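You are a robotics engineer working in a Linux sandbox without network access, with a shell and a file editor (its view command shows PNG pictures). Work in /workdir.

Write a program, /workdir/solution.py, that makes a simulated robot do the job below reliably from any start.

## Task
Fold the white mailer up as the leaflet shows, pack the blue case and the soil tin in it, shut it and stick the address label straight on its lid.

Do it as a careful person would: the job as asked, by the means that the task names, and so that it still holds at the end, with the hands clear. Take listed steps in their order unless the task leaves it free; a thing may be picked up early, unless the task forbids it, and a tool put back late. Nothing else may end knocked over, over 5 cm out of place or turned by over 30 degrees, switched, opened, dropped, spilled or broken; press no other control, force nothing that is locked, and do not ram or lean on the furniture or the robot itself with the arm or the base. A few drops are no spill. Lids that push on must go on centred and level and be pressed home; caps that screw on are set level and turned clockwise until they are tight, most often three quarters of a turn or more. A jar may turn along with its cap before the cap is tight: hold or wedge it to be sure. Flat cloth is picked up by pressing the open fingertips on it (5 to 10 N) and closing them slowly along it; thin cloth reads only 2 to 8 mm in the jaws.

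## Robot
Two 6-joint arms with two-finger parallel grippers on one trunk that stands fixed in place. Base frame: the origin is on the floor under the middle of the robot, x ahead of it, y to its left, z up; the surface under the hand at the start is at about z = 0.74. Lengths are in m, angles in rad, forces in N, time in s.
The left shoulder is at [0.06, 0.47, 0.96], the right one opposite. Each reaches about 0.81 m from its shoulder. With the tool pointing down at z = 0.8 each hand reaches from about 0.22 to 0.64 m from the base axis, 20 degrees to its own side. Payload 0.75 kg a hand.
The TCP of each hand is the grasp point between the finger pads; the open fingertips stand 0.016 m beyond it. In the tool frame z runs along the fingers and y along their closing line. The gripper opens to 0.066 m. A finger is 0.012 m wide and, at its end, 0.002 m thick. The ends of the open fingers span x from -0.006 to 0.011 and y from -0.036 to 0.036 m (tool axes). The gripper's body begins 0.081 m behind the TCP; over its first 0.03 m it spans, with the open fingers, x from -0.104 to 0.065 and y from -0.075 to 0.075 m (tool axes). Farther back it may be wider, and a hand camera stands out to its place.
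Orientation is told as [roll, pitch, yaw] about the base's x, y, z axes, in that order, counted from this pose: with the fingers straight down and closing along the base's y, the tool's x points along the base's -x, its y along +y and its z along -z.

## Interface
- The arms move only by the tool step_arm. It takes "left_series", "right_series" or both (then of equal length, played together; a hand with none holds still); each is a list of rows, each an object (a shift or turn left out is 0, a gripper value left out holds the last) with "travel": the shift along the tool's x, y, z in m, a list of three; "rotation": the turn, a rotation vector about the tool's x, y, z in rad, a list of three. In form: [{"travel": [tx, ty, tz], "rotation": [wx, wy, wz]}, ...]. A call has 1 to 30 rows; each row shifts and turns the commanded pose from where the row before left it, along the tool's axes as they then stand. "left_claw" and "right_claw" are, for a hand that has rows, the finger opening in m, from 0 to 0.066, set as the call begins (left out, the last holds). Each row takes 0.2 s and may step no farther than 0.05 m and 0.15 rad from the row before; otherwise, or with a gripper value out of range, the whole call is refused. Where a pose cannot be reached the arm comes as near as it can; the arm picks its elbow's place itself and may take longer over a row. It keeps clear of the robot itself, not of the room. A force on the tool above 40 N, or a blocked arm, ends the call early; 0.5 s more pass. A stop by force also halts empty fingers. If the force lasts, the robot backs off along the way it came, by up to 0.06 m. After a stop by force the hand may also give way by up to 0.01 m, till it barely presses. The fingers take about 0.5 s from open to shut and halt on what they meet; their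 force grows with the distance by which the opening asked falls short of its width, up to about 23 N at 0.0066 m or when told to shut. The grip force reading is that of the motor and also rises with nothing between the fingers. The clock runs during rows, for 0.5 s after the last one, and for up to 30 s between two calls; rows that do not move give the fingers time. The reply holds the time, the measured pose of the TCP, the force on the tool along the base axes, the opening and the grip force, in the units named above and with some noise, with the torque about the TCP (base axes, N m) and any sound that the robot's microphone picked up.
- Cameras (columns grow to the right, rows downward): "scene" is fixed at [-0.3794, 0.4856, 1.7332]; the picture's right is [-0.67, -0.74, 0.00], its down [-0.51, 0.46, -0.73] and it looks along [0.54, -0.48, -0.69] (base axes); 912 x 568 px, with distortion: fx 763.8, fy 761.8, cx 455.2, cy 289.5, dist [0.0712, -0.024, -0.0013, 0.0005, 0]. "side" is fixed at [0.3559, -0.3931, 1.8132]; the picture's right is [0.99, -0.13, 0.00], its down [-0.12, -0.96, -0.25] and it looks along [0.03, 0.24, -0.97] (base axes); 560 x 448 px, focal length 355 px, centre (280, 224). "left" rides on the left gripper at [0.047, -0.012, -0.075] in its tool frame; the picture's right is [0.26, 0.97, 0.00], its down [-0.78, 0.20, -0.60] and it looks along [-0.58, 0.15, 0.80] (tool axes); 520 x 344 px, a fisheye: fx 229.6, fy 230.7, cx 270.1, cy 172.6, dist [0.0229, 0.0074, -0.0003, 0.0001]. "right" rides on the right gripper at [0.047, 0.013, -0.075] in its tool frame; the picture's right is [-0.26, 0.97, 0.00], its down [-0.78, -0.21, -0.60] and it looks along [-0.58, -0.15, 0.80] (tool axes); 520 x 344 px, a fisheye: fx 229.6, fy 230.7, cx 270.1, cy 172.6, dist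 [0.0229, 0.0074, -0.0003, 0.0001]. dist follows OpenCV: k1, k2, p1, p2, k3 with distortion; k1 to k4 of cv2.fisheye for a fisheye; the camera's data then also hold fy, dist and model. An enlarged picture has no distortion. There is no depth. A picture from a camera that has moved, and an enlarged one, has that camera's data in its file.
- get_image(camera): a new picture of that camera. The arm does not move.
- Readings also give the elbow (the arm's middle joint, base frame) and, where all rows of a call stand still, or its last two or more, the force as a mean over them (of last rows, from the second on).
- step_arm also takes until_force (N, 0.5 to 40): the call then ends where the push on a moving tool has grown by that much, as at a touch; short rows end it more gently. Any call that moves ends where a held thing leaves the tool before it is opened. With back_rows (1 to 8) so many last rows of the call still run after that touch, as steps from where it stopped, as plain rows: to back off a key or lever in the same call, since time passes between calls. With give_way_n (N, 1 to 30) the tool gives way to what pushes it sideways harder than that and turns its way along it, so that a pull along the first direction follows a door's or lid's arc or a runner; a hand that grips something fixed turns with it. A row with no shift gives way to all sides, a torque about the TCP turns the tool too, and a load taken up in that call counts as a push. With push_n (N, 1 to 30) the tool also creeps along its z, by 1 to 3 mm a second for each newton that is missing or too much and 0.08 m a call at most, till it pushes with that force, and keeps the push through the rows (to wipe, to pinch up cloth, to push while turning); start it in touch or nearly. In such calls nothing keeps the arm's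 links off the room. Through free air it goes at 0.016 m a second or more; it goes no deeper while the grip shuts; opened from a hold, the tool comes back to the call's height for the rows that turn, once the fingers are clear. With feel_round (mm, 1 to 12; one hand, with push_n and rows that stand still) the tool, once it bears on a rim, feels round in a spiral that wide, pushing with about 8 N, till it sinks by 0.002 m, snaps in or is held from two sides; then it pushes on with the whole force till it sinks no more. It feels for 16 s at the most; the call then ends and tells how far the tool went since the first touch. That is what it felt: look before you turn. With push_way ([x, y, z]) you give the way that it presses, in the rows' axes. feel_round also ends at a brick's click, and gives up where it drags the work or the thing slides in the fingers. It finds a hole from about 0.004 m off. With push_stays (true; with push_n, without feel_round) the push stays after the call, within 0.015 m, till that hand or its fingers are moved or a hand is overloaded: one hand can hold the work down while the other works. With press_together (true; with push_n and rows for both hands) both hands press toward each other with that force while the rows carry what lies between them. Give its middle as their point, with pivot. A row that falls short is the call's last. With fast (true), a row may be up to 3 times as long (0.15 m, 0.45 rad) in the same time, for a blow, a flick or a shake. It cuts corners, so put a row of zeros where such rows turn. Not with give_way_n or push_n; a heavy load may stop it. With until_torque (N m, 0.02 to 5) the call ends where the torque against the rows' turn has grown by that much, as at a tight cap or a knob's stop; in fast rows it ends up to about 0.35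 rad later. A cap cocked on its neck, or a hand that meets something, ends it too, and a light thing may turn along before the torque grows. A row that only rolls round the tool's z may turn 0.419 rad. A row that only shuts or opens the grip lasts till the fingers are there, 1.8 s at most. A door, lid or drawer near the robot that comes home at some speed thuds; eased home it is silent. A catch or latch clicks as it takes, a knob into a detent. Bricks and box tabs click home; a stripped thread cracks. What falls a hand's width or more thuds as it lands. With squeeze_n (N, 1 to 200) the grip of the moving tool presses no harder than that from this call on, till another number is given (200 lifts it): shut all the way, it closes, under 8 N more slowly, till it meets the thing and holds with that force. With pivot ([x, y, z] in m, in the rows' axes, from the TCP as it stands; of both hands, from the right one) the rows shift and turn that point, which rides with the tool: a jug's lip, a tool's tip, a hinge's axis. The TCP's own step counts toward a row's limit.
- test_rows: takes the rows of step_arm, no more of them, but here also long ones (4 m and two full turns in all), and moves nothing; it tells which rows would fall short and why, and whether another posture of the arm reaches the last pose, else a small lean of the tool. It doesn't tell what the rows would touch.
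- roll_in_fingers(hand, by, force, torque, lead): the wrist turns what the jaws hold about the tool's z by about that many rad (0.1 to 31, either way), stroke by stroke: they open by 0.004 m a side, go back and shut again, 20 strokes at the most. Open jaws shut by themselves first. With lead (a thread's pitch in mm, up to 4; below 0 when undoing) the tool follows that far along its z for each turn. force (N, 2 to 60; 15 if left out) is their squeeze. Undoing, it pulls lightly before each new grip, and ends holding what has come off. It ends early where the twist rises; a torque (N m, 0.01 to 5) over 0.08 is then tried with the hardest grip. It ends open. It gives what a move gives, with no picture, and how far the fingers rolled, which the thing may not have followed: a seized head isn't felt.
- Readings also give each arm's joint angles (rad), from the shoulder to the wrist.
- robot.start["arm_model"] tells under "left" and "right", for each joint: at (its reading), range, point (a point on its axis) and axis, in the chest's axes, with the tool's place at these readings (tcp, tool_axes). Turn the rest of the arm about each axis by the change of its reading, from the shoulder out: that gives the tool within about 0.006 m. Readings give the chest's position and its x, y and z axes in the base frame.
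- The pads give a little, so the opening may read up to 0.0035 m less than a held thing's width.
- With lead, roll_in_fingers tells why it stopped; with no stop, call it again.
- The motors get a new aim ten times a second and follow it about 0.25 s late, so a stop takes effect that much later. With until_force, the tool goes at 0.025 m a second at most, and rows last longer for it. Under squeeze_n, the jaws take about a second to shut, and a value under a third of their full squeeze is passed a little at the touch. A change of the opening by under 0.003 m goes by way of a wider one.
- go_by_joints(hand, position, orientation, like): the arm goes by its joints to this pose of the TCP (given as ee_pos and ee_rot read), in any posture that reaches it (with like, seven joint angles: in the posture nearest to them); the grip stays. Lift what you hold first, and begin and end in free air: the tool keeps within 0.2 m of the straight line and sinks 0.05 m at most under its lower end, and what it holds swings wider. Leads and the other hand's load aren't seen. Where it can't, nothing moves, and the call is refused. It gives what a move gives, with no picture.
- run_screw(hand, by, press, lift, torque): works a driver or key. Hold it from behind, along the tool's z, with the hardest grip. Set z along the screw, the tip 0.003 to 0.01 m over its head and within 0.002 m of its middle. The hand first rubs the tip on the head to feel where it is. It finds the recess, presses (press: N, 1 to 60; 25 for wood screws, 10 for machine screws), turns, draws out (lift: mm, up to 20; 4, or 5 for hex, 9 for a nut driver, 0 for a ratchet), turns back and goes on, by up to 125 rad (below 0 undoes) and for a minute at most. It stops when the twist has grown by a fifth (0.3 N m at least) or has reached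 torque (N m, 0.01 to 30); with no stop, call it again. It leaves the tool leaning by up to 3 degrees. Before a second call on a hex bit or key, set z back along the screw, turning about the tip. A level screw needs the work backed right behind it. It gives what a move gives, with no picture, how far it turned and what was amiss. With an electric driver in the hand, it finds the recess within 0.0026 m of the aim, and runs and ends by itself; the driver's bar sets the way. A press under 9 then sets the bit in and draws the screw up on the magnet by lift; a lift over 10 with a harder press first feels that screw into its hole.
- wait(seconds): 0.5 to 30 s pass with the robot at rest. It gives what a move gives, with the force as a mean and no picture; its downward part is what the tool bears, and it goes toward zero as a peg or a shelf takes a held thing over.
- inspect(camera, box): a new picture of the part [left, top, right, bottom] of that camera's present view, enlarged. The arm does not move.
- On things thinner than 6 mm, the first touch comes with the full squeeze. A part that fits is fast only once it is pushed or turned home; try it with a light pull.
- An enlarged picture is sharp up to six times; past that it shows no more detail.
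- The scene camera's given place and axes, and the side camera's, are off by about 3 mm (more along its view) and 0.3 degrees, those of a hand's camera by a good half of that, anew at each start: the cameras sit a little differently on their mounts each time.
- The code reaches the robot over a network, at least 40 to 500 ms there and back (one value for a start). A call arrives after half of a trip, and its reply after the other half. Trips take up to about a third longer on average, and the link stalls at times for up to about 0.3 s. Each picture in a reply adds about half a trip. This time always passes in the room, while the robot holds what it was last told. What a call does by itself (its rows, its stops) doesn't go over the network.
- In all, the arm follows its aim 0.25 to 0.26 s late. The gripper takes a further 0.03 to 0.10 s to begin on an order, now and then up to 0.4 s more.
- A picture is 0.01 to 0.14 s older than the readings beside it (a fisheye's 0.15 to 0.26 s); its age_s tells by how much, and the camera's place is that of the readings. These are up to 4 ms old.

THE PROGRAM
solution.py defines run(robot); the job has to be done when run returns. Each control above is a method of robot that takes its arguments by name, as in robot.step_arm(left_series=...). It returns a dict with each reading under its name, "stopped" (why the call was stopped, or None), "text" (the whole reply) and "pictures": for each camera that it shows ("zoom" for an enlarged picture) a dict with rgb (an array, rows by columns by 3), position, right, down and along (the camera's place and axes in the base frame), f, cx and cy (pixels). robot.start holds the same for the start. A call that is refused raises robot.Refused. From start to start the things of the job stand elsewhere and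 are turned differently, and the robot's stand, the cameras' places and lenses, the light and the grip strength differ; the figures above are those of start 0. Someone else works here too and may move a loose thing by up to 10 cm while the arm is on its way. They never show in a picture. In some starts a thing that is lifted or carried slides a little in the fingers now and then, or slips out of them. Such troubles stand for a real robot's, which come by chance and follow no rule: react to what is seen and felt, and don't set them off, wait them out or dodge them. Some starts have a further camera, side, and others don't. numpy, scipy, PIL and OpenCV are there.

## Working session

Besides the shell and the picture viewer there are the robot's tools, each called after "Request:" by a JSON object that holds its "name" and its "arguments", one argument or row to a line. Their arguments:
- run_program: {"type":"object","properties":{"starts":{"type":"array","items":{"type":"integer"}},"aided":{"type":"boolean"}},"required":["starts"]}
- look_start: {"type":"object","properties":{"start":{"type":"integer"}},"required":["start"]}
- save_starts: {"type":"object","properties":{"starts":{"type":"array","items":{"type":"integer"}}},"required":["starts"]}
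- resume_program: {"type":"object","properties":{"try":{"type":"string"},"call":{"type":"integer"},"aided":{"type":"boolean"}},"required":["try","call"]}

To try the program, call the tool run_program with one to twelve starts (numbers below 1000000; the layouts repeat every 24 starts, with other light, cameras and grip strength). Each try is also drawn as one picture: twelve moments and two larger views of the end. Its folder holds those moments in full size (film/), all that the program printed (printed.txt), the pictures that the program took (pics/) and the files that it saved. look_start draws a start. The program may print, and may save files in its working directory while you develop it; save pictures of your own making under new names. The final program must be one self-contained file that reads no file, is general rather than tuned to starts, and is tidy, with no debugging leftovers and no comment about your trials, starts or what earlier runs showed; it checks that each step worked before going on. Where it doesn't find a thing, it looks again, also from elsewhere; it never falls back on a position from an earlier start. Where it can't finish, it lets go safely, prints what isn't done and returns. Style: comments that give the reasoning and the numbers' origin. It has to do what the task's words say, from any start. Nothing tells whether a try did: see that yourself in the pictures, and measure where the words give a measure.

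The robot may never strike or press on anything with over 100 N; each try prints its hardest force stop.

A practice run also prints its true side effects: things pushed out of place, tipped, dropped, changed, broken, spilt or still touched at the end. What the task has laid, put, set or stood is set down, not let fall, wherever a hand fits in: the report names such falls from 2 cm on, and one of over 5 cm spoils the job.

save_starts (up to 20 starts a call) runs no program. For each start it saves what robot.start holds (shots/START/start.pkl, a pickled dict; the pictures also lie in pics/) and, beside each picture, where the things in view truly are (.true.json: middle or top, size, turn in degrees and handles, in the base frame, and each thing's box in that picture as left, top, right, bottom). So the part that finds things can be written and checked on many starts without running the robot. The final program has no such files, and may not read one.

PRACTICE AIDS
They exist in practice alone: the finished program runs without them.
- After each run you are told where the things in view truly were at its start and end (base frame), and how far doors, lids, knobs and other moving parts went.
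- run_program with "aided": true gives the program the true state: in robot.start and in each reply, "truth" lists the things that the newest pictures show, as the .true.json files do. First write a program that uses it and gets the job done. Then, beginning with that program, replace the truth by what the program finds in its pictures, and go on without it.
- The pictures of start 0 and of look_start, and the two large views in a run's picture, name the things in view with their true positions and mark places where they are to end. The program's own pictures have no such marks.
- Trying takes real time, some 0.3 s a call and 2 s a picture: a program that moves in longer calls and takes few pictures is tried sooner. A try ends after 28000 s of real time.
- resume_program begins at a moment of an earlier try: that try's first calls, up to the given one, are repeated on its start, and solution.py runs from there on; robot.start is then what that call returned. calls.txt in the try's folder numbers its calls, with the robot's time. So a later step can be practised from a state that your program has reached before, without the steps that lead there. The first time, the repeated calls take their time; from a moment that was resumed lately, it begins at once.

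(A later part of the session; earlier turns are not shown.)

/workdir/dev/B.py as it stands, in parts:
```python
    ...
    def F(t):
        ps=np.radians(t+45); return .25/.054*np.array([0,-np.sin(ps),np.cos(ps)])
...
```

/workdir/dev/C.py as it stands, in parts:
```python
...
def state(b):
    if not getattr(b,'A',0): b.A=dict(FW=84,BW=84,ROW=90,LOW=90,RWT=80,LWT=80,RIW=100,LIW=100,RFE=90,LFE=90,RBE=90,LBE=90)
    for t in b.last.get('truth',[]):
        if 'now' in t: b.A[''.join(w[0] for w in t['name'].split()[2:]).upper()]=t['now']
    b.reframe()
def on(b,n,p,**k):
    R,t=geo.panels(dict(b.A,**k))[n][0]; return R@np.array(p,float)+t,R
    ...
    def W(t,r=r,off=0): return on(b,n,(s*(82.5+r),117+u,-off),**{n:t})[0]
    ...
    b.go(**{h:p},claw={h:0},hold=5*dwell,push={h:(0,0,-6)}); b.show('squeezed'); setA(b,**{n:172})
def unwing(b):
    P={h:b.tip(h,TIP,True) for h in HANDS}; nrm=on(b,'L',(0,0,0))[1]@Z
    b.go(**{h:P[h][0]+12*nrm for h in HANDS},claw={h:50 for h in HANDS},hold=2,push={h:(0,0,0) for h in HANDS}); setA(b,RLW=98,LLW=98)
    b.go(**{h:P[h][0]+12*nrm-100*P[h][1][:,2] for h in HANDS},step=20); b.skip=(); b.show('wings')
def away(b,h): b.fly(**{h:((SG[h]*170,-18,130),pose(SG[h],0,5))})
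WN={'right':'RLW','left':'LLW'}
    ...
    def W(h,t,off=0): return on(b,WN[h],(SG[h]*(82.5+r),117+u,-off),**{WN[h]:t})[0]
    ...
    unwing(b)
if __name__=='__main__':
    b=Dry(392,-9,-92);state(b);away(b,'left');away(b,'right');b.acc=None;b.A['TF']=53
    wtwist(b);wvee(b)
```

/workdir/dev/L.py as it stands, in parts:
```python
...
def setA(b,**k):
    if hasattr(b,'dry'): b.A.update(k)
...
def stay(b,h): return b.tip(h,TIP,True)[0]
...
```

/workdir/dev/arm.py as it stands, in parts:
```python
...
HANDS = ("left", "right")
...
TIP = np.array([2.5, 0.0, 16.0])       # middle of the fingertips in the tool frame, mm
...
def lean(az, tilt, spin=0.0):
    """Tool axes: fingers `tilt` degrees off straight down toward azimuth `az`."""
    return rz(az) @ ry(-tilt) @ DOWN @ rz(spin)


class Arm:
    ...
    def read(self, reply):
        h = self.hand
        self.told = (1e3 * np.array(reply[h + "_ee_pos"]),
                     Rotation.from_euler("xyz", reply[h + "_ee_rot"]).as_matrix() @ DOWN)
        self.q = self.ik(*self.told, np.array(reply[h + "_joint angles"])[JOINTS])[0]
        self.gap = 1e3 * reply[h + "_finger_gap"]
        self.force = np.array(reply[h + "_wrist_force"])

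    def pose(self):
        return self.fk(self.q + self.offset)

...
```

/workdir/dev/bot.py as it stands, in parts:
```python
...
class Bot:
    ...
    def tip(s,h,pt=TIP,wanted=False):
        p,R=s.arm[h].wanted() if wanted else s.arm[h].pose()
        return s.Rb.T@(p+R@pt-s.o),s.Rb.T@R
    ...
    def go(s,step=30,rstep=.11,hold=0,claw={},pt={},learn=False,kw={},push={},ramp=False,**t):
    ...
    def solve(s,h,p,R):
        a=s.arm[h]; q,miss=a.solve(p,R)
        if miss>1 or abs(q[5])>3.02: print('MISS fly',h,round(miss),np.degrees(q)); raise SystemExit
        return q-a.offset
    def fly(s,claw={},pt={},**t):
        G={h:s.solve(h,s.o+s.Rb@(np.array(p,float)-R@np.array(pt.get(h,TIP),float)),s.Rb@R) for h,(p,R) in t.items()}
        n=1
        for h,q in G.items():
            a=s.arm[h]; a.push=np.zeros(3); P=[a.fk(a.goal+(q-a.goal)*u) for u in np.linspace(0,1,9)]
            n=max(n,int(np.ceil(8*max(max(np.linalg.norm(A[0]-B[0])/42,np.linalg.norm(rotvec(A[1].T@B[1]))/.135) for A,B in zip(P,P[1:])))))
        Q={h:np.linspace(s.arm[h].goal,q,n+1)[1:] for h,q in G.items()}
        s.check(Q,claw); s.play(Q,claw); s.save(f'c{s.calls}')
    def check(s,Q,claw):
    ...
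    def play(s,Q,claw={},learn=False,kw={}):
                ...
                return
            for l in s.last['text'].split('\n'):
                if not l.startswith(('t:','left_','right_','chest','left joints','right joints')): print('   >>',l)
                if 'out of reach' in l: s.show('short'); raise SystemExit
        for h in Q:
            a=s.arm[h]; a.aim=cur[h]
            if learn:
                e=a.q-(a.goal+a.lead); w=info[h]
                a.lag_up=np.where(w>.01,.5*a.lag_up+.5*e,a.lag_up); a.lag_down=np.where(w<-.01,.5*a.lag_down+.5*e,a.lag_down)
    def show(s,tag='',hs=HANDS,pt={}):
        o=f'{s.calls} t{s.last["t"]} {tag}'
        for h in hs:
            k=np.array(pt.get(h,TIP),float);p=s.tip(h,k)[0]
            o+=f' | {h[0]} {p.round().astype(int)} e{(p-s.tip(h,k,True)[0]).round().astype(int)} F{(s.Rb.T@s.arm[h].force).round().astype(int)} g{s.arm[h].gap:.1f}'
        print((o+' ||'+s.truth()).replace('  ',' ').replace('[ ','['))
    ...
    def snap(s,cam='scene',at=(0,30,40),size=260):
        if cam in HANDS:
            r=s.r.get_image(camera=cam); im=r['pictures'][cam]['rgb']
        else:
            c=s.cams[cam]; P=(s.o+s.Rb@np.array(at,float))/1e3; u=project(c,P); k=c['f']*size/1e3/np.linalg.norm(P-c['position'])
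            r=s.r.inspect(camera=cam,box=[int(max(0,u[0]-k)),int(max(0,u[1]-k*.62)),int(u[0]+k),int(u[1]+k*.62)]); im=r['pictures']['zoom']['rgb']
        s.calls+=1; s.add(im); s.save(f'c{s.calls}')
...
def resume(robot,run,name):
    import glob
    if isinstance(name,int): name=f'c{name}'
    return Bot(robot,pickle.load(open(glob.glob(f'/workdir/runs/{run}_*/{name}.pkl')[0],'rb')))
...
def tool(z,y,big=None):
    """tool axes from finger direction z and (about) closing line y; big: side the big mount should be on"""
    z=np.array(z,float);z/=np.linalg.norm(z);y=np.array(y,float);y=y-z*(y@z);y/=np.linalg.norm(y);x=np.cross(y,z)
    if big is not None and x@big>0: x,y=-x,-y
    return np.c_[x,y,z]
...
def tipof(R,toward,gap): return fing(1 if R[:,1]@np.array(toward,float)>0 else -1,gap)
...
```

Request:
{"name": "resume_program", "arguments": {
  "try": "061_start14",
  "call": 226,
  "aided": true
}}

```text
start 14: the program ran to its end; ended at 472 s after 11 calls; force stops 0; side effects: none; picture: runs/062_start14/film.png
truly, at the start (base frame, m): white mailer middle [0.324, 0.005, 0.741], turned -89.0 degrees; blue case middle [0.468, -0.297, 0.757], turned 19.0 degrees; white mailer inside top [0.328, 0.005, 0.743], turned -89.0 degrees; soil tin middle [0.494, -0.37, 0.757], turned 19.0 degrees; address label middle [0.312, 0.359, 0.815], turned -76.0 degrees; white mailer left outer wall middle [0.322, 0.127, 0.741], turned to -0.0 degrees (shut 90.0, open 0.0); white mailer left back ear middle [0.409, 0.122, 0.741], turned to 0.0 degrees (shut 90.0, open 0.0); white mailer back wall middle [0.412, 0.006, 0.741], turned to -0.0 degrees (shut 90.0, open 0.0); white mailer left wall top middle [0.322, 0.16, 0.741], turned to 0.0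 degrees (shut 90.0, open 0.0); white mailer left front ear middle [0.235, 0.12, 0.741], turned to -0.0 degrees (shut 90.0, open 0.0); white mailer front wall middle [0.236, 0.003, 0.741], turned to 0.0 degrees (shut 90.0, open 0.0); white mailer left inner wall middle [0.321, 0.191, 0.741], turned to 0.0 degrees (shut 90.0, open 0.0); white mailer left lid wing middle [0.498, 0.111, 0.741], turned to 0.0 degrees (shut 90.0, open 0.0); white mailer lid middle [0.498, 0.007, 0.741], turned to -0.0 degrees (shut 90.0, open 0.0); white mailer right outer wall middle [0.325, -0.118, 0.741], turned to -0.0 degrees (shut 90.0, open 0.0); white mailer right back ear middle [0.412, -0.11, 0.741], turned to 0.0 degrees (shut 90.0, open 0.0)
truly, at the end (base frame, m): white mailer middle [0.387, 0.044, 0.741], turned -100.0 degrees; blue case middle [0.468, -0.297, 0.757], turned 19.0 degrees; white mailer inside top [0.391, 0.043, 0.743], turned -100.0 degrees; address label middle [0.312, 0.359, 0.815], turned -76.0 degrees; white mailer left lid wing middle [0.45, 0.114, 0.86], turned to 95.5 degrees (shut 90.0, open 0.0); white mailer tuck flap middle [0.444, 0.034, 0.931], turned to 52.9 degrees (shut 90.0, open 0.0); white mailer lid middle [0.457, 0.032, 0.856], turned to 0.7 degrees (shut 90.0, open 0.0); white mailer left wall top middle [0.402, 0.133, 0.8], turned to 80.0 degrees (shut 90.0, open 0.0); white mailer right lid wing middle [0.424, -0.056, 0.859], turned to 60.0 degrees (shut 90.0, open 0.0); white mailer left back ear middle [0.437, 0.127, 0.772], turned to 89.5 degrees (shut 90.0, open 0.0); white mailer left inner wall middle [0.401, 0.129, 0.772], turned to 99.2 degrees (shut 90.0, open 0.0); white mailer left outer wall middle [0.402, 0.136, 0.771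], turned to 89.5 degrees (shut 90.0, open 0.0); white mailer left front ear middle [0.366, 0.139, 0.772], turned to 89.5 degrees (shut 90.0, open 0.0); white mailer back wall middle [0.448, 0.034, 0.77], turned to 83.5 degrees (shut 90.0, open 0.0); white mailer right wall top middle [0.372, -0.045, 0.8], turned to 79.5 degrees (shut 90.0, open 0.0); white mailer right back ear middle [0.407, -0.051, 0.772], turned to 89.5 degrees (shut 90.0, open 0.0)
truly, parts that move: white mailer left outer wall turns from 90 (shut) to 0 (open) degrees: -0 at the start, -0 to 89.9 on the way, 89.5 at the end; white mailer left back ear turns from 90 (shut) to 0 (open) degrees: 0 at the start, 0 to 89.5 on the way, 89.5 at the end; white mailer back wall turns from 90 (shut) to 0 (open) degrees: -0 at the start, -0 to 83.6 on the way, 83.5 at the end; white mailer left wall top turns from 90 (shut) to 0 (open) degrees: 0 at the start, 0 to 81.1 on the way, 80 at the end; white mailer left front ear turns from 90 (shut) to 0 (open) degrees: -0 at the start, -0 to 89.5 on the way, 89.5 at the end; white mailer front wall turns from 90 (shut) to 0 (open) degrees: 0 at the start, 0 to 83.8 on the way, 83.8 at the end; white mailer left inner wall turns from 90 (shut) to 0 (open) degrees: 0 at the start, 0 to 99.3 on the way, 99.2 at the end; white mailer left lid wing turns from 90 (shut) to 0 (open) degrees: 0 at the start, -0.9 to 172 on the way, 95.5 at the end
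228 t458.3 at | l [-107  45 125] e[2 -2 2] F[-2 -4 1] g41.9 | r [108 51 132] e[-2 4 9] F[1 -3 1] g41.9 || box[0 0 1]-90 LLW=56 RLW=58 L=1 TF=53
229 t460.0 sweep | l [-81 40 126] e[3 -2 2] F[-4 -4 1] g42.1 | r [82 48 133] e[-2 6 9] F[4 -3 1] g42.1 || box[1 -3 2]-89 LLW=103 RLW=99 TF=53
230 t460.8 sweep | l [-71 39 126] e[5 -4 2] F[-5 -4 0] g42.1 | r [72 47 134] e[-5 5 10] F[3 -4 2] g42.1 || box[-10  3  2]-93 LLW=122 RLW=105 TF=53 BW=84
231 t461.6 sweep | l [-61 40 127] e[7 -5 4] F[-3 -3 2] g42.4 | r [60 46 135] e[-9 1 11] F[2 -4 1] g42.1 || box[-18  6  2]-94 LLW=129 RLW=110 TF=53 BW=84
232 t463.2 vee | l [-56 42 124] e[9 -6 1] F[-1 3 -1] g30.2 | r [54 47 131] e[-10 -1  8] F[0 3 -2] g30.2 || box[-32  0  2]-93 RLW=94 LLW=145 L=1 TF=53 BW=84
233 t464.7 vee | l [-53 51 128] e[7 -1 5] F[0 0 -2] g20.3 | r [56 51 128] e[-4 -1 5] F[2 -3 1] g22.1 || box[-50 -2  2]-103 LLW=154 RLW=60 TF=53 BW=84
234 t468.5 squeezed | l [-49 69 126] e[3 0 5] F[2 2 2] g4.4 | r [52 72 127] e[0 4 6] F[-2 3 -2] g0.0 || box[-48 -7  6]-96 tilt3 L=3 RLW=60 LLW=172 TF=53 BW=84
236 t471.4 wings | l [-142  62 164] e[1 1 -1] F[1 3 -2] g50.2 | r [145 67 170] e[2 6 5] F[-1 3 -2] g49.9 || box[-58 -5  1]-100 LLW=96 TF=53 L=1 RLW=60 BW=84
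```

```bash
cd /workdir
python - <<'E'
s=open('/workdir/dev/C.py').read()
j=s.index("if __name__")
s=s[:j]+'''def wv1(b,h,r=30,u=62,tilt=25,dwell=3,rest=58,yaw=12):
    b.skip=('RLW','LLW','L'); Rl=on(b,'L',(0,0,0))[1]; nrm=Rl@Z; o=OTHER[h]; s=SG[h]; n=WN[h]
    RR=lambda yaw:Rl@ry(s*yaw)@tool(-s*X*np.cos(np.radians(tilt))-Y*np.sin(np.radians(tilt)),Z,Y)
    R=RR(yaw); W=lambda t:on(b,n,(s*(82.5+r),117+u,0),**{n:t})[0]
    K=lambda g:{h:tipof(R,nrm,g)}; k=K(42); ps=lambda f:{h:-s*X*f,o:s*X*f*.8}
    b.fly(**{h:(W(rest)+s*45*X+15*Z,R)},claw={h:42},pt=k)
    b.go(**{h:W(rest)+s*10*X},pt=k); b.show('at',pt=k)
    for T in ((rest,75,90),(105,),(120,)):
        b.go(**{h:[W(t) for t in T],o:stay(b,o)},pt=k,step=8,push=ps(6*(T[-1]-55)/80),ramp=True); b.show('sweep',pt=k)
    for g,t,f in((30,130,5),(22,142,3)):
        k=K(g); b.go(**{h:(W(t),RR(yaw/2)),o:stay(b,o)},pt=k,claw={h:g},hold=1,push=ps(f),ramp=True); b.show('vee',pt=k)
    b.go(**{h:(on(b,'L',(s*52,117+u,4.5))[0],RR(0)),o:stay(b,o)},claw={h:0},hold=5*dwell,push=ps(0)); b.show('squeezed')
'''+s[j:]
open('/workdir/dev/C.py','w').write(s)
E
cat > solution.py <<'E'
from sys import path; path.insert(0,'/workdir/dev')
from C import *
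def run(robot):
    b=resume(robot,'062',234); b.go(right=stay(b,'right')+[45,10,20],left=stay(b,'left')-4*Z); state(b); b.skip=(); b.show('s')
    wv1(b,'right'); state(b); unwing(b); b.snap(at=(0,30,100),size=220)
E
```

```text
(no output)
```

Request:
{"name": "resume_program", "arguments": {
  "try": "062_start14",
  "call": 234,
  "aided": true
}}

```text
start 14: the program ran to its end; ended at 485 s after 12 calls; force stops 0; side effects: post box lid is still touched; picture: runs/063_start14/film.png
truly, at the start (base frame, m): white mailer middle [0.324, 0.005, 0.741], turned -89.0 degrees; blue case middle [0.468, -0.297, 0.757], turned 19.0 degrees; white mailer inside top [0.328, 0.005, 0.743], turned -89.0 degrees; soil tin middle [0.494, -0.37, 0.757], turned 19.0 degrees; address label middle [0.312, 0.359, 0.815], turned -76.0 degrees; white mailer left outer wall middle [0.322, 0.127, 0.741], turned to -0.0 degrees (shut 90.0, open 0.0); white mailer left back ear middle [0.409, 0.122, 0.741], turned to 0.0 degrees (shut 90.0, open 0.0); white mailer back wall middle [0.412, 0.006, 0.741], turned to -0.0 degrees (shut 90.0, open 0.0); white mailer left wall top middle [0.322, 0.16, 0.741], turned to 0.0 degrees (shut 90.0, open 0.0); white mailer left front ear middle [0.235, 0.12, 0.741], turned to -0.0 degrees (shut 90.0, open 0.0); white mailer front wall middle [0.236, 0.003, 0.741], turned to 0.0 degrees (shut 90.0, open 0.0); white mailer left inner wall middle [0.321, 0.191, 0.741], turned to 0.0 degrees (shut 90.0, open 0.0); white mailer left lid wing middle [0.498, 0.111, 0.741], turned to 0.0 degrees (shut 90.0, open 0.0); white mailer lid middle [0.498, 0.007, 0.741], turned to -0.0 degrees (shut 90.0, open 0.0); white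 mailer right outer wall middle [0.325, -0.118, 0.741], turned to -0.0 degrees (shut 90.0, open 0.0); white mailer right back ear middle [0.412, -0.11, 0.741], turned to 0.0 degrees (shut 90.0, open 0.0)
truly, at the end (base frame, m): white mailer middle [0.388, -0.056, 0.744], turned -98.0 degrees; blue case middle [0.468, -0.297, 0.757], turned 19.0 degrees; white mailer inside top [0.392, -0.056, 0.745], turned -98.0 degrees; soil tin middle [0.494, -0.37, 0.757], turned 19.0 degrees; address label middle [0.312, 0.359, 0.815], turned -76.0 degrees; white mailer right lid wing middle [0.422, -0.143, 0.864], turned to 92.4 degrees (shut 90.0, open 0.0); white mailer tuck flap middle [0.439, -0.063, 0.935], turned to 52.8 degrees (shut 90.0, open 0.0); white mailer lid middle [0.455, -0.065, 0.861], turned to 0.5 degrees (shut 90.0, open 0.0); white mailer left lid wing middle [0.446, 0.021, 0.864], turned to 83.9 degrees (shut 90.0, open 0.0); white mailer right wall top middle [0.373, -0.145, 0.802], turned to 79.5 degrees (shut 90.0, open 0.0); white mailer right back ear middle [0.41, -0.15, 0.776], turned to 89.5 degrees (shut 90.0, open 0.0); white mailer right inner wall middle [0.375, -0.141, 0.774], turned to 99.6 degrees (shut 90.0, open 0.0); white mailer right outer wall middle [0.374, -0.148, 0.773], turned to 89.5 degrees (shut 90.0, open 0.0); white mailer back wall middle [0.449, -0.065, 0.775], turned to 83.5 degrees (shut 90.0, open 0.0); white mailer left wall top middle [0.399, 0.034, 0.802], turned to 80.0 degrees (shut 90.0, open 0.0); white mailer right front ear middle [0.338, -0.14, 0.773], turned to 89.5 degrees (shut 90.0, open 0.0)
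truly, parts that move: white mailer left outer wall turns from 90 (shut) to 0 (open) degrees: -0 at the start, -0 to 89.5 on the way, 89.5 at the end; white mailer left back ear turns from 90 (shut) to 0 (open) degrees: 0 at the start, 0 to 89.5 on the way, 89.5 at the end; white mailer back wall turns from 90 (shut) to 0 (open) degrees: -0 at the start, -0 to 83.5 on the way, 83.5 at the end; white mailer left wall top turns from 90 (shut) to 0 (open) degrees: 0 at the start, 0 to 80 on the way, 80 at the end; white mailer left front ear turns from 90 (shut) to 0 (open) degrees: -0 at the start, -0 to -0 on the way, -0 at the end; white mailer front wall turns from 90 (shut) to 0 (open) degrees: 0 at the start, 0 to 0 on the way, 0 at the end; white mailer left inner wall turns from 90 (shut) to 0 (open) degrees: 0 at the start, 0 to 99.2 on the way, 99.2 at the end; white mailer left lid wing turns from 90 (shut) to 0 (open) degrees: 0 at the start, 0 to 172 on the way, 83.9 at the end
235 t469.6 s | l [-9 77 125] e[2 2 8] F[0 0 7] g4.4 | r [138 107 147] e[2 6 5] F[-1 3 -2] g0.0 || box[0 0 6]-96 tilt4 L=4 LLW=172 TF=53 RLW=60 BW=84
237 t471.9 at | l [-9 77 125] e[2 2 8] F[2 0 6] g4.4 | r [108 47 132] e[-2 4 10] F[2 -2 2] g41.9 || box[0 1 6]-95 tilt5 L=4 RLW=60 LLW=172 TF=53 BW=84
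238 t473.6 sweep | l [-9 77 125] e[2 2 8] F[-1 0 8] g4.4 | r [80 44 133] e[-4 6 11] F[4 -2 0] g41.9 || box[0 1 6]-96 tilt4 RLW=99 L=4 LLW=172 TF=53 BW=84
239 t474.4 sweep | l [-9 77 125] e[2 2 8] F[-2 -1 8] g4.4 | r [72 43 134] e[-4 5 12] F[4 -2 1] g41.9 || box[0 1 6]-96 tilt4 RLW=111 L=4 LLW=172 TF=53 BW=84
240 t475.2 sweep | l [-9 77 125] e[2 2 8] F[-3 0 8] g4.4 | r [62 42 134] e[-7 1 12] F[3 -3 2] g42.1 || box[0 1 6]-96 tilt4 RLW=122 L=4 LLW=172 TF=53 BW=84
241 t476.3 vee | l [-7 74 125] e[5 -1 8] F[-3 -3 10] g4.4 | r [60 49 132] e[-5 5 10] F[-2 6 -2] g28.3 || box[1 -1 5]-96 tilt3 RLW=138 L=3 LLW=172 TF=53 BW=84
242 t477.9 vee | l [-4 72 125] e[7 -4 8] F[0 0 7] g4.4 | r [56 54 133] e[-4 6 11] F[3 -1 2] g22.1 || box[4 -2 4]-97 tilt2 RLW=151 L=2 LLW=172 TF=53 BW=84
243 t481.7 squeezed | l [-4 72 125] e[7 -3 8] F[2 0 8] g4.4 | r [53 72 129] e[1 7 8] F[-1 3 1] g7.0 || box[4 -2 5]-97 tilt3 RLW=172 L=4 LLW=172 TF=53 BW=84
245 t484.6 wings | l [-105  59 159] e[1 1 0] F[1 3 -2] g49.9 | r [140 63 171] e[2 4 7] F[-2 3 -2] g49.7 || box[93 26 16]-98 tilt8 RLW=92 TF=53 LLW=84 BW=84
```

```bash
cd /workdir
python - <<'E'
s=open('/workdir/dev/bot.py').read()
s=s.replace("""                a.lag_up=np.where(w>.01,.5*a.lag_up+.5*e,a.lag_up); a.lag_down=np.where(w<-.01,.5*a.lag_down+.5*e,a.lag_down)""",
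"""                d=np.where(abs(w)>.006,.8*(a.q-a.goal),0); a.lag_up=a.lag_up+d; a.lag_down=a.lag_down+d; a.lead=a.lead-d""")
s=s.replace("s.check(Q,claw); s.play(Q,claw); s.save","s.check(Q,claw); s.play(Q,claw,True); s.save")
open('/workdir/dev/bot.py','w').write(s)
s=open('/workdir/dev/C.py').read()
i=s.index("def unwing"); j=s.index("def away")
s=s[:i]+'''def unwing(b):
    P={h:b.tip(h,TIP,True) for h in HANDS}; nrm=on(b,'L',(0,0,0))[1]@Z
    b.go(**{h:P[h][0]+10*nrm for h in HANDS},claw={h:40 for h in HANDS},hold=2,push={h:(0,0,0) for h in HANDS}); setA(b,RLW=95,LLW=95)
    b.go(**{h:[P[h][0]*[0,1,1]+10*nrm+SG[h]*100*X,P[h][0]*[0,1,1]+SG[h]*150*X+30*Z] for h in HANDS},step=20); b.skip=(); b.show('wings')
'''+s[j:]
j=s.index("if __name__")
s=s[:j]+'''def steer(b,L,T,r=36,x=15,kl=.3,kt=.3):
    p,R=on(b,'TF',(x,231.5+r,0),L=L,TF=T); A=[on(b,'L',(0,117,1.5),L=L)[0],on(b,'TF',(0,231.5,1.5),L=L,TF=T)[0]]
    M=np.array([kl*np.radians(min(4*L,30+.3*L)),kt*np.radians(T-53)])*1e3
    f=np.linalg.solve([[-(p-a)[2],(p-a)[1]] for a in A],M)
    return p,np.r_[0,f]
def shut(b):
    h,o='right','left'; b.skip=('TF',); RR=lambda f:pose(1,0,f)
    k={h:TIP}
    b.fly(right=(steer(b,0,53)[0]+[0,0,40],RR(3)),left=((-130,50,150),lean(0,30,180)),claw={h:24,o:0})
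    b.go(right=steer(b,0,53)[0]+[0,6,10],learn=True); b.show('at')
    def to(path,f,**kw):
        setA(b,L=path[0][0],TF=path[0][1]); F=steer(b,*path[-1])[1]
        b.go(right=[(steer(b,L,T)[0]+3*Z,RR(f)) for L,T in path],step=8,push=dict(right=F,**kw.pop('push',{})),ramp=True,**kw); setA(b,L=path[-1][0],TF=path[-1][1]); b.show(f'{path[-1]} {F.round()}')
    to([(0,53),(0,70),(2,88)],5); to([(8,95),(16,97)],10); to([(26,97),(35,97)],15)
    b.skip=('TF','L'); lid=lambda L,u=40,off=0:on(b,'L',(-50,117+u,-off),L=L)[0]
    b.go(left=[lid(35,off=25)+20*Z,lid(35,off=3)],step=15); b.show('left on')
    for P,f in (([(42,98),(50,99)],20),([(58,100),(64,100)],25),([(70,100)],25),([(76,100)],25)):
        L=P[-1][0]; to(P,f,left=[lid(l) for l,_ in P],push=dict(left=5*on(b,'L',(0,0,0),L=L)[1]@Z))
    p=stay(b,h); b.go(right=[p-15*Y+3*Z,p-35*Y+25*Z],left=lid(80),push={h:(0,0,0),o:(0,-2,-8)},ramp=True,step=8); b.show('let go')
    b.go(left=lid(96),push={o:(0,0,-15)},step=4,hold=2); setA(b,L=96,TF=88); b.show('pushed')
    p=on(b,'L',(15,215,0),L=96)[0]; b.go(right=[(p+70*Z-30*Y,RR(10)),p+50*Z]); b.go(right=p,step=8,push={h:(0,0,-10)},ramp=True,hold=3); b.show('home')
    b.go(left=stay(b,o)+[-60,0,80],push={o:(0,0,0)}); b.go(right=p+60*Z,push={h:(0,0,0)},step=6,hold=5); b.show('free')
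'''+'''if __name__=='__main__':
    b=Dry(392,-9,-92);state(b);away(b,'left');away(b,'right');b.acc=None;b.A.update(TF=53,RLW=95,LLW=95)
    shut(b)
'''
open('/workdir/dev/C.py','w').write(s)
E
cd dev; python C.py
cat > ../solution.py <<'E'
from sys import path; path.insert(0,'/workdir/dev')
from C import *
def run(robot):
    b=resume(robot,'063',243); state(b); b.skip=()
    unwing(b); state(b); shut(b); b.snap(at=(0,0,50),size=180); b.snap('side',at=(0,0,50),size=180)
E
```

```text
MISS fly right 19 [  50.3   52.5   19.8   -2.4  105.8 -128.4]
```

```bash
cd /workdir/dev; sed -i 's/RR=lambda f:pose(1,0,f)/RR=lambda f:pose(1,28-f*.6,f)/; s/claw={h:24,o:0})/claw={h:0,o:0})/' C.py; python C.py
```

```text
at hh=99 el=61 w5=54 w6=141 x=245 | 
(2, 88) [ 0.  1. -5.] hh=99 el=66 w5=55 w6=141 x=302 | 
(16, 97) [ 0.  2. -6.] hh=99 el=76 w5=48 w6=138 x=264 | 
(35, 97) [ 0.  3. -6.] hh=99 el=83 w5=41 w6=131 x=222 | 
left on hh=62 el=71 w5=49 w6=112 x=368 | l fp-LLW -1
(50, 99) [ 0.  5. -5.] hh=62 el=79 w5=37 w6=117 x=195 | l fp-LLW -1
(64, 100) [ 0.  6. -4.] hh=50 el=81 w5=36 w6=108 x=177 | l fp-LLW 0
(70, 100) [ 0.  6. -3.] hh=47 el=83 w5=34 w6=107 x=175 | 
(76, 100) [ 0.  6. -3.] hh=45 el=84 w5=33 w6=107 x=174 | 
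let go hh=50 el=84 w5=33 w6=107 x=139 | 
pushed hh=78 el=85 w5=41 w6=106 x=344 | l fp-LLW -1, l fm-LLW 4
home hh=37 el=93 w5=29 w6=131 x=155 | 
free hh=48 el=88 w5=30 w6=131 x=220 | 
```

Request:
{"name": "resume_program", "arguments": {
  "try": "063_start14",
  "call": 243,
  "aided": true
}}

```text
start 14: the program ran to its end; ended at 485 s after 2 calls; force stops 0; side effects: post box lid is still touched; post box left dust is still touched; picture: runs/064_start14/film.png
truly, at the start (base frame, m): white mailer middle [0.324, 0.005, 0.741], turned -89.0 degrees; blue case middle [0.468, -0.297, 0.757], turned 19.0 degrees; white mailer inside top [0.328, 0.005, 0.743], turned -89.0 degrees; soil tin middle [0.494, -0.37, 0.757], turned 19.0 degrees; address label middle [0.312, 0.359, 0.815], turned -76.0 degrees; white mailer left outer wall middle [0.322, 0.127, 0.741], turned to -0.0 degrees (shut 90.0, open 0.0); white mailer left back ear middle [0.409, 0.122, 0.741], turned to 0.0 degrees (shut 90.0, open 0.0); white mailer back wall middle [0.412, 0.006, 0.741], turned to -0.0 degrees (shut 90.0, open 0.0); white mailer left wall top middle [0.322, 0.16, 0.741], turned to 0.0 degrees (shut 90.0, open 0.0); white mailer left front ear middle [0.235, 0.12, 0.741], turned to -0.0 degrees (shut 90.0, open 0.0); white mailer front wall middle [0.236, 0.003, 0.741], turned to 0.0 degrees (shut 90.0, open 0.0); white mailer left inner wall middle [0.321, 0.191, 0.741], turned to 0.0 degrees (shut 90.0, open 0.0); white mailer left lid wing middle [0.498, 0.111, 0.741], turned to 0.0 degrees (shut 90.0, open 0.0); white mailer lid middle [0.498, 0.007, 0.741], turned to -0.0 degrees (shut 90.0, open 0.0); white mailer right outer wall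 middle [0.325, -0.118, 0.741], turned to -0.0 degrees (shut 90.0, open 0.0); white mailer right back ear middle [0.412, -0.11, 0.741], turned to 0.0 degrees (shut 90.0, open 0.0)
truly, at the end (base frame, m): white mailer middle [0.416, 0.134, 0.761], turned -98.0 degrees; blue case middle [0.468, -0.297, 0.757], turned 19.0 degrees; white mailer inside top [0.42, 0.133, 0.763], turned -98.0 degrees; soil tin middle [0.494, -0.37, 0.757], turned 19.0 degrees; address label middle [0.312, 0.359, 0.815], turned -76.0 degrees; white mailer left lid wing middle [0.48, 0.204, 0.878], turned to 98.1 degrees (shut 90.0, open 0.0); white mailer lid middle [0.489, 0.123, 0.875], turned to -0.3 degrees (shut 90.0, open 0.0); white mailer tuck flap middle [0.479, 0.125, 0.949], turned to 52.8 degrees (shut 90.0, open 0.0); white mailer left wall top middle [0.43, 0.223, 0.82], turned to 80.0 degrees (shut 90.0, open 0.0); white mailer left back ear middle [0.465, 0.218, 0.791], turned to 89.5 degrees (shut 90.0, open 0.0); white mailer back wall middle [0.478, 0.125, 0.789], turned to 83.5 degrees (shut 90.0, open 0.0); white mailer left inner wall middle [0.429, 0.219, 0.792], turned to 99.2 degrees (shut 90.0, open 0.0); white mailer left outer wall middle [0.43, 0.226, 0.79], turned to 89.5 degrees (shut 90.0, open 0.0); white mailer right lid wing middle [0.457, 0.048, 0.879], turned to 97.6 degrees (shut 90.0, open 0.0); white mailer left front ear middle [0.394, 0.228, 0.792], turned to 89.5 degrees (shut 90.0, open 0.0); white mailer front wall middle [0.355, 0.143, 0.791], turned to 83.8 degrees (shut 90.0, open 0.0)
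truly, parts that move: white mailer left outer wall turns from 90 (shut) to 0 (open) degrees: -0 at the start, -0 to 89.5 on the way, 89.5 at the end; white mailer left back ear turns from 90 (shut) to 0 (open) degrees: 0 at the start, 0 to 89.5 on the way, 89.5 at the end; white mailer back wall turns from 90 (shut) to 0 (open) degrees: -0 at the start, -0 to 83.5 on the way, 83.5 at the end; white mailer left wall top turns from 90 (shut) to 0 (open) degrees: 0 at the start, 0 to 80 on the way, 80 at the end; white mailer left front ear turns from 90 (shut) to 0 (open) degrees: -0 at the start, -0 to 89.5 on the way, 89.5 at the end; white mailer front wall turns from 90 (shut) to 0 (open) degrees: 0 at the start, 0 to 83.8 on the way, 83.8 at the end; white mailer left inner wall turns from 90 (shut) to 0 (open) degrees: 0 at the start, 0 to 99.2 on the way, 99.2 at the end; white mailer left lid wing turns from 90 (shut) to 0 (open) degrees: 0 at the start, 0 to 172 on the way, 98.1 at the end
245 t485.2 wings | l [-150  79 144] e[0 2 -3] F[0 0 -2] g42.9 | r [151 72 157] e[1 4 6] F[-1 1 -1] g40.0 || box[-106  21  21]-98 tilt1 LLW=98 TF=53 BW=84 RLW=98
MISS fly right 50 [  52.1   55.7   19.8    9.6   80.1 -119.8]
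```

```bash
cd /workdir/dev; python - <<'E'
s=open('/workdir/dev/C.py').read()
s=s.replace("P[h][0]+10*nrm for h in HANDS},claw={h:40 for h in HANDS}","P[h][0]+22*nrm for h in HANDS},claw={h:66 for h in HANDS}").replace("+10*nrm+SG[h]*100*X,P[h][0]*[0,1,1]+SG","+22*nrm+SG[h]*100*X,P[h][0]*[0,1,1]+22*nrm+SG")
open('/workdir/dev/C.py','w').write(s)
E
```

```text
(no output)
```

Request:
{"name": "resume_program", "arguments": {
  "try": "063_start14",
  "call": 243,
  "aided": true
}}

```text
start 14: the program ran to its end; ended at 519 s after 20 calls; force stops 0; side effects: post box lid is still touched; picture: runs/065_start14/film.png
truly, at the start (base frame, m): white mailer middle [0.324, 0.005, 0.741], turned -89.0 degrees; blue case middle [0.468, -0.297, 0.757], turned 19.0 degrees; white mailer inside top [0.328, 0.005, 0.743], turned -89.0 degrees; soil tin middle [0.494, -0.37, 0.757], turned 19.0 degrees; address label middle [0.312, 0.359, 0.815], turned -76.0 degrees; white mailer left outer wall middle [0.322, 0.127, 0.741], turned to -0.0 degrees (shut 90.0, open 0.0); white mailer left back ear middle [0.409, 0.122, 0.741], turned to 0.0 degrees (shut 90.0, open 0.0); white mailer back wall middle [0.412, 0.006, 0.741], turned to -0.0 degrees (shut 90.0, open 0.0); white mailer left wall top middle [0.322, 0.16, 0.741], turned to 0.0 degrees (shut 90.0, open 0.0); white mailer left front ear middle [0.235, 0.12, 0.741], turned to -0.0 degrees (shut 90.0, open 0.0); white mailer front wall middle [0.236, 0.003, 0.741], turned to 0.0 degrees (shut 90.0, open 0.0); white mailer left inner wall middle [0.321, 0.191, 0.741], turned to 0.0 degrees (shut 90.0, open 0.0); white mailer left lid wing middle [0.498, 0.111, 0.741], turned to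 0.0 degrees (shut 90.0, open 0.0); white mailer lid middle [0.498, 0.007, 0.741], turned to -0.0 degrees (shut 90.0, open 0.0); white mailer right outer wall middle [0.325, -0.118, 0.741], turned to -0.0 degrees (shut 90.0, open 0.0); white mailer right back ear middle [0.412, -0.11, 0.741], turned to 0.0 degrees (shut 90.0, open 0.0)
truly, at the end (base frame, m): white mailer middle [0.372, 0.024, 0.741], turned -101.0 degrees; blue case middle [0.468, -0.297, 0.757], turned 19.0 degrees; white mailer inside top [0.376, 0.024, 0.743], turned -101.0 degrees; soil tin middle [0.494, -0.37, 0.757], turned 19.0 degrees; address label middle [0.312, 0.359, 0.815], turned -76.0 degrees; white mailer tuck flap middle [0.32, 0.034, 0.874], turned to -5.7 degrees (shut 90.0, open 0.0); white mailer lid middle [0.388, 0.021, 0.829], turned to 65.2 degrees (shut 90.0, open 0.0); white mailer right lid wing middle [0.361, -0.054, 0.812], turned to 97.5 degrees (shut 90.0, open 0.0); white mailer left lid wing middle [0.391, 0.099, 0.812], turned to 103.1 degrees (shut 90.0, open 0.0); white mailer left wall top middle [0.389, 0.113, 0.8], turned to 79.9 degrees (shut 90.0, open 0.0); white mailer right wall top middle [0.355, -0.064, 0.8], turned to 79.5 degrees (shut 90.0, open 0.0); white mailer front wall middle [0.311, 0.036, 0.77], turned to 83.5 degrees (shut 90.0, open 0.0); white mailer right inner wall middle [0.355, -0.061, 0.772], turned to 99.6 degrees (shut 90.0, open 0.0); white mailer right front ear middle [0.319, -0.057, 0.772], turned to 89.5 degrees (shut 90.0, open 0.0); white mailer left back ear middle [0.424, 0.106, 0.772], turned to 89.8 degrees (shut 90.0, open 0.0); white mailer right outer wall middle [0.354, -0.068, 0.771], turned to 89.6 degrees (shut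 90.0, open 0.0)
truly, parts that move: white mailer left outer wall turns from 90 (shut) to 0 (open) degrees: -0 at the start, -0 to 89.6 on the way, 89.6 at the end; white mailer left back ear turns from 90 (shut) to 0 (open) degrees: 0 at the start, 0 to 89.8 on the way, 89.8 at the end; white mailer back wall turns from 90 (shut) to 0 (open) degrees: -0 at the start, -0 to 83.6 on the way, 83.3 at the end; white mailer left wall top turns from 90 (shut) to 0 (open) degrees: 0 at the start, 0 to 80 on the way, 79.9 at the end; white mailer left front ear turns from 90 (shut) to 0 (open) degrees: -0 at the start, -0 to 89.5 on the way, 89.5 at the end; white mailer front wall turns from 90 (shut) to 0 (open) degrees: 0 at the start, 0 to 83.8 on the way, 83.5 at the end; white mailer left inner wall turns from 90 (shut) to 0 (open) degrees: 0 at the start, 0 to 99.2 on the way, 99.2 at the end; white mailer left lid wing turns from 90 (shut) to 0 (open) degrees: 0 at the start, 0 to 172 on the way, 103.1 at the end
245 t485.2 wings | l [-149  56 146] e[1 1 -2] F[0 4 -1] g65.5 | r [151 50 158] e[1 4 6] F[-1 1 -1] g66.0 || box[-2 3 1]-96 LLW=103 RLW=98 TF=53
247 t491.8 at | l [-129  51 151] e[1 1 1] F[0 1 -2] g0.0 | r [16 62 210] e[1 3 2] F[-1 1 1] g0.0 || box[0 0 1]-96 TF=52 LLW=103 RLW=98 BW=84
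248 t493.6 (2, 88) [0. 1. -5.] | l [-129  51 151] e[1 1 1] F[-1 1 -1] g0.0 | r [21 48 175] e[6 9 -7] F[-4 4 5] g0.0 || box[-1 -30  1]-102 TF=54 L=4 LLW=103 RLW=98 BW=84
249 t495.3 (16, 97) [0. 1. -6.] | l [-129  51 152] e[1 1 2] F[0 1 -1] g0.0 | r [18 23 174] e[3 11 7] F[-1 2 11] g0.0 || box[-1 -30  1]-102 TF=54 L=16 LLW=103 RLW=98 BW=84
250 t497.2 (35, 97) [0. 3. -6.] | l [-129  51 153] e[1 1 3] F[0 1 -2] g0.0 | r [20 -11 146] e[5 9 3] F[0 -1 5] g0.0 || box[10 -5 1]-101 TF=54 L=49 RLW=97 LLW=103 BW=84
251 t499.6 left on | l [-50 51 99] e[0 0 3] F[2 3 0] g0.0 | r [20 -11 146] e[5 8 3] F[-1 -1 4] g0.0 || box[10 -5 1]-101 TF=54 LLW=103 L=49 RLW=97 BW=84
252 t501.3 (50, 99) [0. 5. -5.] | l [-49 32 83] e[1 -8 -6] F[2 4 1] g0.0 | r [26 -20 107] e[11 16 -11] F[0 0 1] g0.0 || box[16 12 1]-98 LLW=103 TF=53 L=74 RLW=97
253 t502.9 (64, 100) [0. 6. -4.] | l [-50 23 75] e[0 -10 -7] F[0 3 0] g0.0 | r [28 -20 85] e[13 26 -5] F[-1 0 2] g0.0 || box[16 10 1]-97 LLW=103 TF=53 L=84 RLW=97
254 t504.0 (70, 100) [0. 6. -3.] | l [-51 22 70] e[-1 -8 -8] F[1 3 2] g0.0 | r [27 -22 77] e[12 27 -2] F[-2 0 3] g0.0 || box[15 10 1]-97 LLW=103 TF=43 L=89 RLW=97
255 t505.0 (76, 100) [0. 6. -3.] | l [-52 20 66] e[-2 -8 -8] F[1 0 3] g0.0 | r [26 -21 69] e[11 29 2] F[2 -2 7] g0.0 || box[15 11 1]-97 LLW=103 TF=21 L=93 RLW=97
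256 t506.9 let go | l [-52 20 65] e[-2 -7 -6] F[-2 -1 13] g0.0 | r [21 -83 83] e[6 2 -9] F[-4 1 -2] g0.0 || box[14 -13  1]-100 TF=26 LLW=103 L=92 BW=84
257 t508.5 pushed | l [-52 21 60] e[-2 -5 -1] F[-3 -4 23] g0.0 | r [21 -83 84] e[6 2 -9] F[-3 1 -1] g0.0 || box[14 -13  1]-101 TF=-30 LLW=103 L=100 BW=83
259 t512.8 home | l [-52 21 59] e[-2 -4 -2] F[-3 -3 23] g0.0 | r [22 -33 54] e[7 -1 -7] F[7 -2 18] g0.0 || box[14 -13  1]-101 L=102 LLW=103 TF=-42 RLW=98
261 t518.5 free | l [-112  24 140] e[-2 -1 -1] F[2 2 -2] g0.0 | r [16 -31 117] e[1 1 -4] F[-1 0 -1] g0.0 || box[10 -13  1]-101 TF=-6 L=65 RLW=98 LLW=103
```

```bash
cd /workdir
python - <<'E'
s=open('/workdir/dev/C.py').read()
i=s.index("def steer"); j=s.index("if __name__")
s=s[:i]+'''def steer(b,L,T,L0,r=40,x=10,kl=.33,kt=.33):
    p,R=on(b,'TF',(x,231.5+r,0),L=L,TF=T); A=[on(b,'L',(0,117,1.5),L=L)[0],on(b,'TF',(0,231.5,1.5),L=L,TF=T)[0]]
    M=np.array([kl*np.radians(min(L-L0,9+.42*L))*.6,kt*np.radians(T-53)])*1e3
    f=np.linalg.solve([[-(p-a)[2],(p-a)[1]] for a in A],M)
    return p,np.r_[0,f],-R[:,2]
def shut(b):
    h,o='right','left'; b.skip=('TF',); RR=lambda f:pose(1,22-f*.4,f); L0=b.A['L']
    lid=lambda L,u=25,off=0:on(b,'L',(-22,117+u,-off),L=L)[0]; Rl=lambda a:rx(-a)@lean(0,33,180)
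    p,_,n=steer(b,L0,53,L0)
    b.fly(right=(p+40*Z,RR(5)),left=(lid(L0)+[-20,25,50],Rl(6)),claw={h:0,o:0})
    b.go(right=p+8*Z,left=lid(L0+8,off=8),learn=True); b.show('at')
    def to(path,f,N):
        F=steer(b,*path[-1],L0)[1]; L=path[-1][0]
        b.go(right=[(steer(b,L,T,L0)[0]+2*steer(b,L,T,L0)[2],RR(f)) for L,T in path],left=[(lid(l,off=2),Rl(max(0,6-f/3))) for l,_ in path],step=6,push=dict(right=F,left=N*on(b,'L',(0,0,0),L=L)[1]@Z-N*.3*Y),ramp=True); setA(b,L=L,TF=path[-1][1]); b.show(f'{path[-1]} {F.round()}')
    to([(L0,53),(L0+8,62),(L0+14,75)],10,1); to([(48,88),(54,97)],18,3); to([(62,101)],25,4); to([(70,101)],25,5); to([(76,100)],25,5)
    p=stay(b,h); b.go(right=[p-15*Y+3*Z,p-35*Y+25*Z],left=lid(80),push={h:(0,0,0),o:(0,-2,-12)},ramp=True,step=8); b.show('let go')
    p=on(b,'L',(15,215,0),L=94)[0]; b.go(right=[(p+70*Z-30*Y,RR(10)),p+50*Z]); b.go(right=p,step=8,push={h:(0,0,-8)},ramp=True,hold=3); setA(b,L=96,TF=88); b.show('home')
    b.go(left=stay(b,o)+[-60,0,80],push={o:(0,0,0)}); b.go(right=p+60*Z,push={h:(0,0,0)},step=6,hold=5); b.show('free')
'''+s[j:].replace("TF=53,","TF=53,L=27,")
open('/workdir/dev/C.py','w').write(s)
E
cd dev; python C.py
cat > ../solution.py <<'E'
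from sys import path; path.insert(0,'/workdir/dev')
from C import *
def run(robot):
    b=resume(robot,'065',250); b.skip=(); p=stay(b,'right')
    b.go(right=[p+[0,25,45],p+[40,0,80]],push={'right':(0,0,0)},step=15); state(b); b.show('rest')
    shut(b); b.snap(at=(0,0,50),size=180); b.snap('side',at=(0,0,50),size=180)
E
```

```text
at hh=60 el=60 w5=56 w6=131 x=243 | l fm-L -1, l fm-LLW -1, l fp-L -1, l fp-LLW -1, l rail-L 1, l rail-LLW -0
(41, 75) [ 0.  3. -2.] hh=57 el=66 w5=46 w6=129 x=214 | l rail-L -1, l rail-LLW -1, l fp-L -1, l fp-LLW -1, l fm-L -0
(54, 97) [ 0.  6. -3.] hh=46 el=72 w5=39 w6=121 x=191 | l rail-L -1, l rail-LLW -1, l fp-L -1, l fp-LLW -1, l fm-L -0
(62, 101) [ 0.  6. -3.] hh=45 el=75 w5=38 w6=107 x=175 | l fp-L -1, l rail-L 5, l fm-L 2
(70, 101) [ 0.  7. -2.] hh=45 el=76 w5=36 w6=107 x=172 | l fp-L -1, l fm-L 3
(76, 100) [ 0.  7. -1.] hh=43 el=76 w5=34 w6=107 x=171 | l fp-L -0
let go hh=51 el=77 w5=35 w6=106 x=136 | l fp-L -0, l fm-L 3
home hh=29 el=89 w5=35 w6=125 x=153 | l fp-L -0, l fm-L 3, r fp-L -1, r fm-L -1
free hh=37 el=80 w5=35 w6=125 x=221 | 
```

```bash
cd /workdir/dev; python - <<'E'
s=open('/workdir/dev/C.py').read()
s=s.replace("on(b,'L',(-22,117+u,-off),L=L)[0]; Rl=lambda a:rx(-a)@lean(0,33,180)","on(b,'L',(-32,117+u,-off),L=L)[0]; Rl=lambda a:tool((.72,-.2,-.66),(0,-.85,.5),Z)").replace("r=40,x=10,","r=40,x=-15,")
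open('/workdir/dev/C.py','w').write(s)
E
python C.py
```

```text
at hh=42 el=63 w5=58 w6=130 x=244 | l fp-L -1, l fp-LLW -0, l fm-L -1, l fm-LLW -1
(41, 75) [ 0.  3. -2.] hh=59 el=68 w5=49 w6=126 x=215 | l fm-L -1, l fm-LLW -1, l rail-L 2, l fp-L -1
(54, 97) [ 0.  6. -3.] hh=64 el=70 w5=42 w6=119 x=192 | l fp-L -1, l fm-L -1, l fm-LLW -1
(62, 101) [ 0.  6. -3.] hh=65 el=72 w5=41 w6=105 x=176 | l fp-L 0, l fm-L -1
(70, 101) [ 0.  7. -2.] hh=63 el=73 w5=39 w6=95 x=173 | l fp-L 1, l fm-L -1
(76, 100) [ 0.  7. -1.] hh=63 el=73 w5=38 w6=93 x=172 | l fp-L 0, l fm-L 2, r fp-FW 4
let go hh=67 el=74 w5=38 w6=91 x=137 | l fp-L -1, l fm-L 0
home hh=51 el=89 w5=35 w6=125 x=154 | l fp-L -1, l fm-L 2, r fp-L -1, r fm-L -1
free hh=66 el=77 w5=35 w6=125 x=221 | 
```

```bash
cd /workdir/dev; sed -i 's/lid(l,off=2)/lid(l,off=5)/; s/left=lid(L0+8,off=8)/left=lid(L0,off=8)/' C.py
```

```text
(no output)
```

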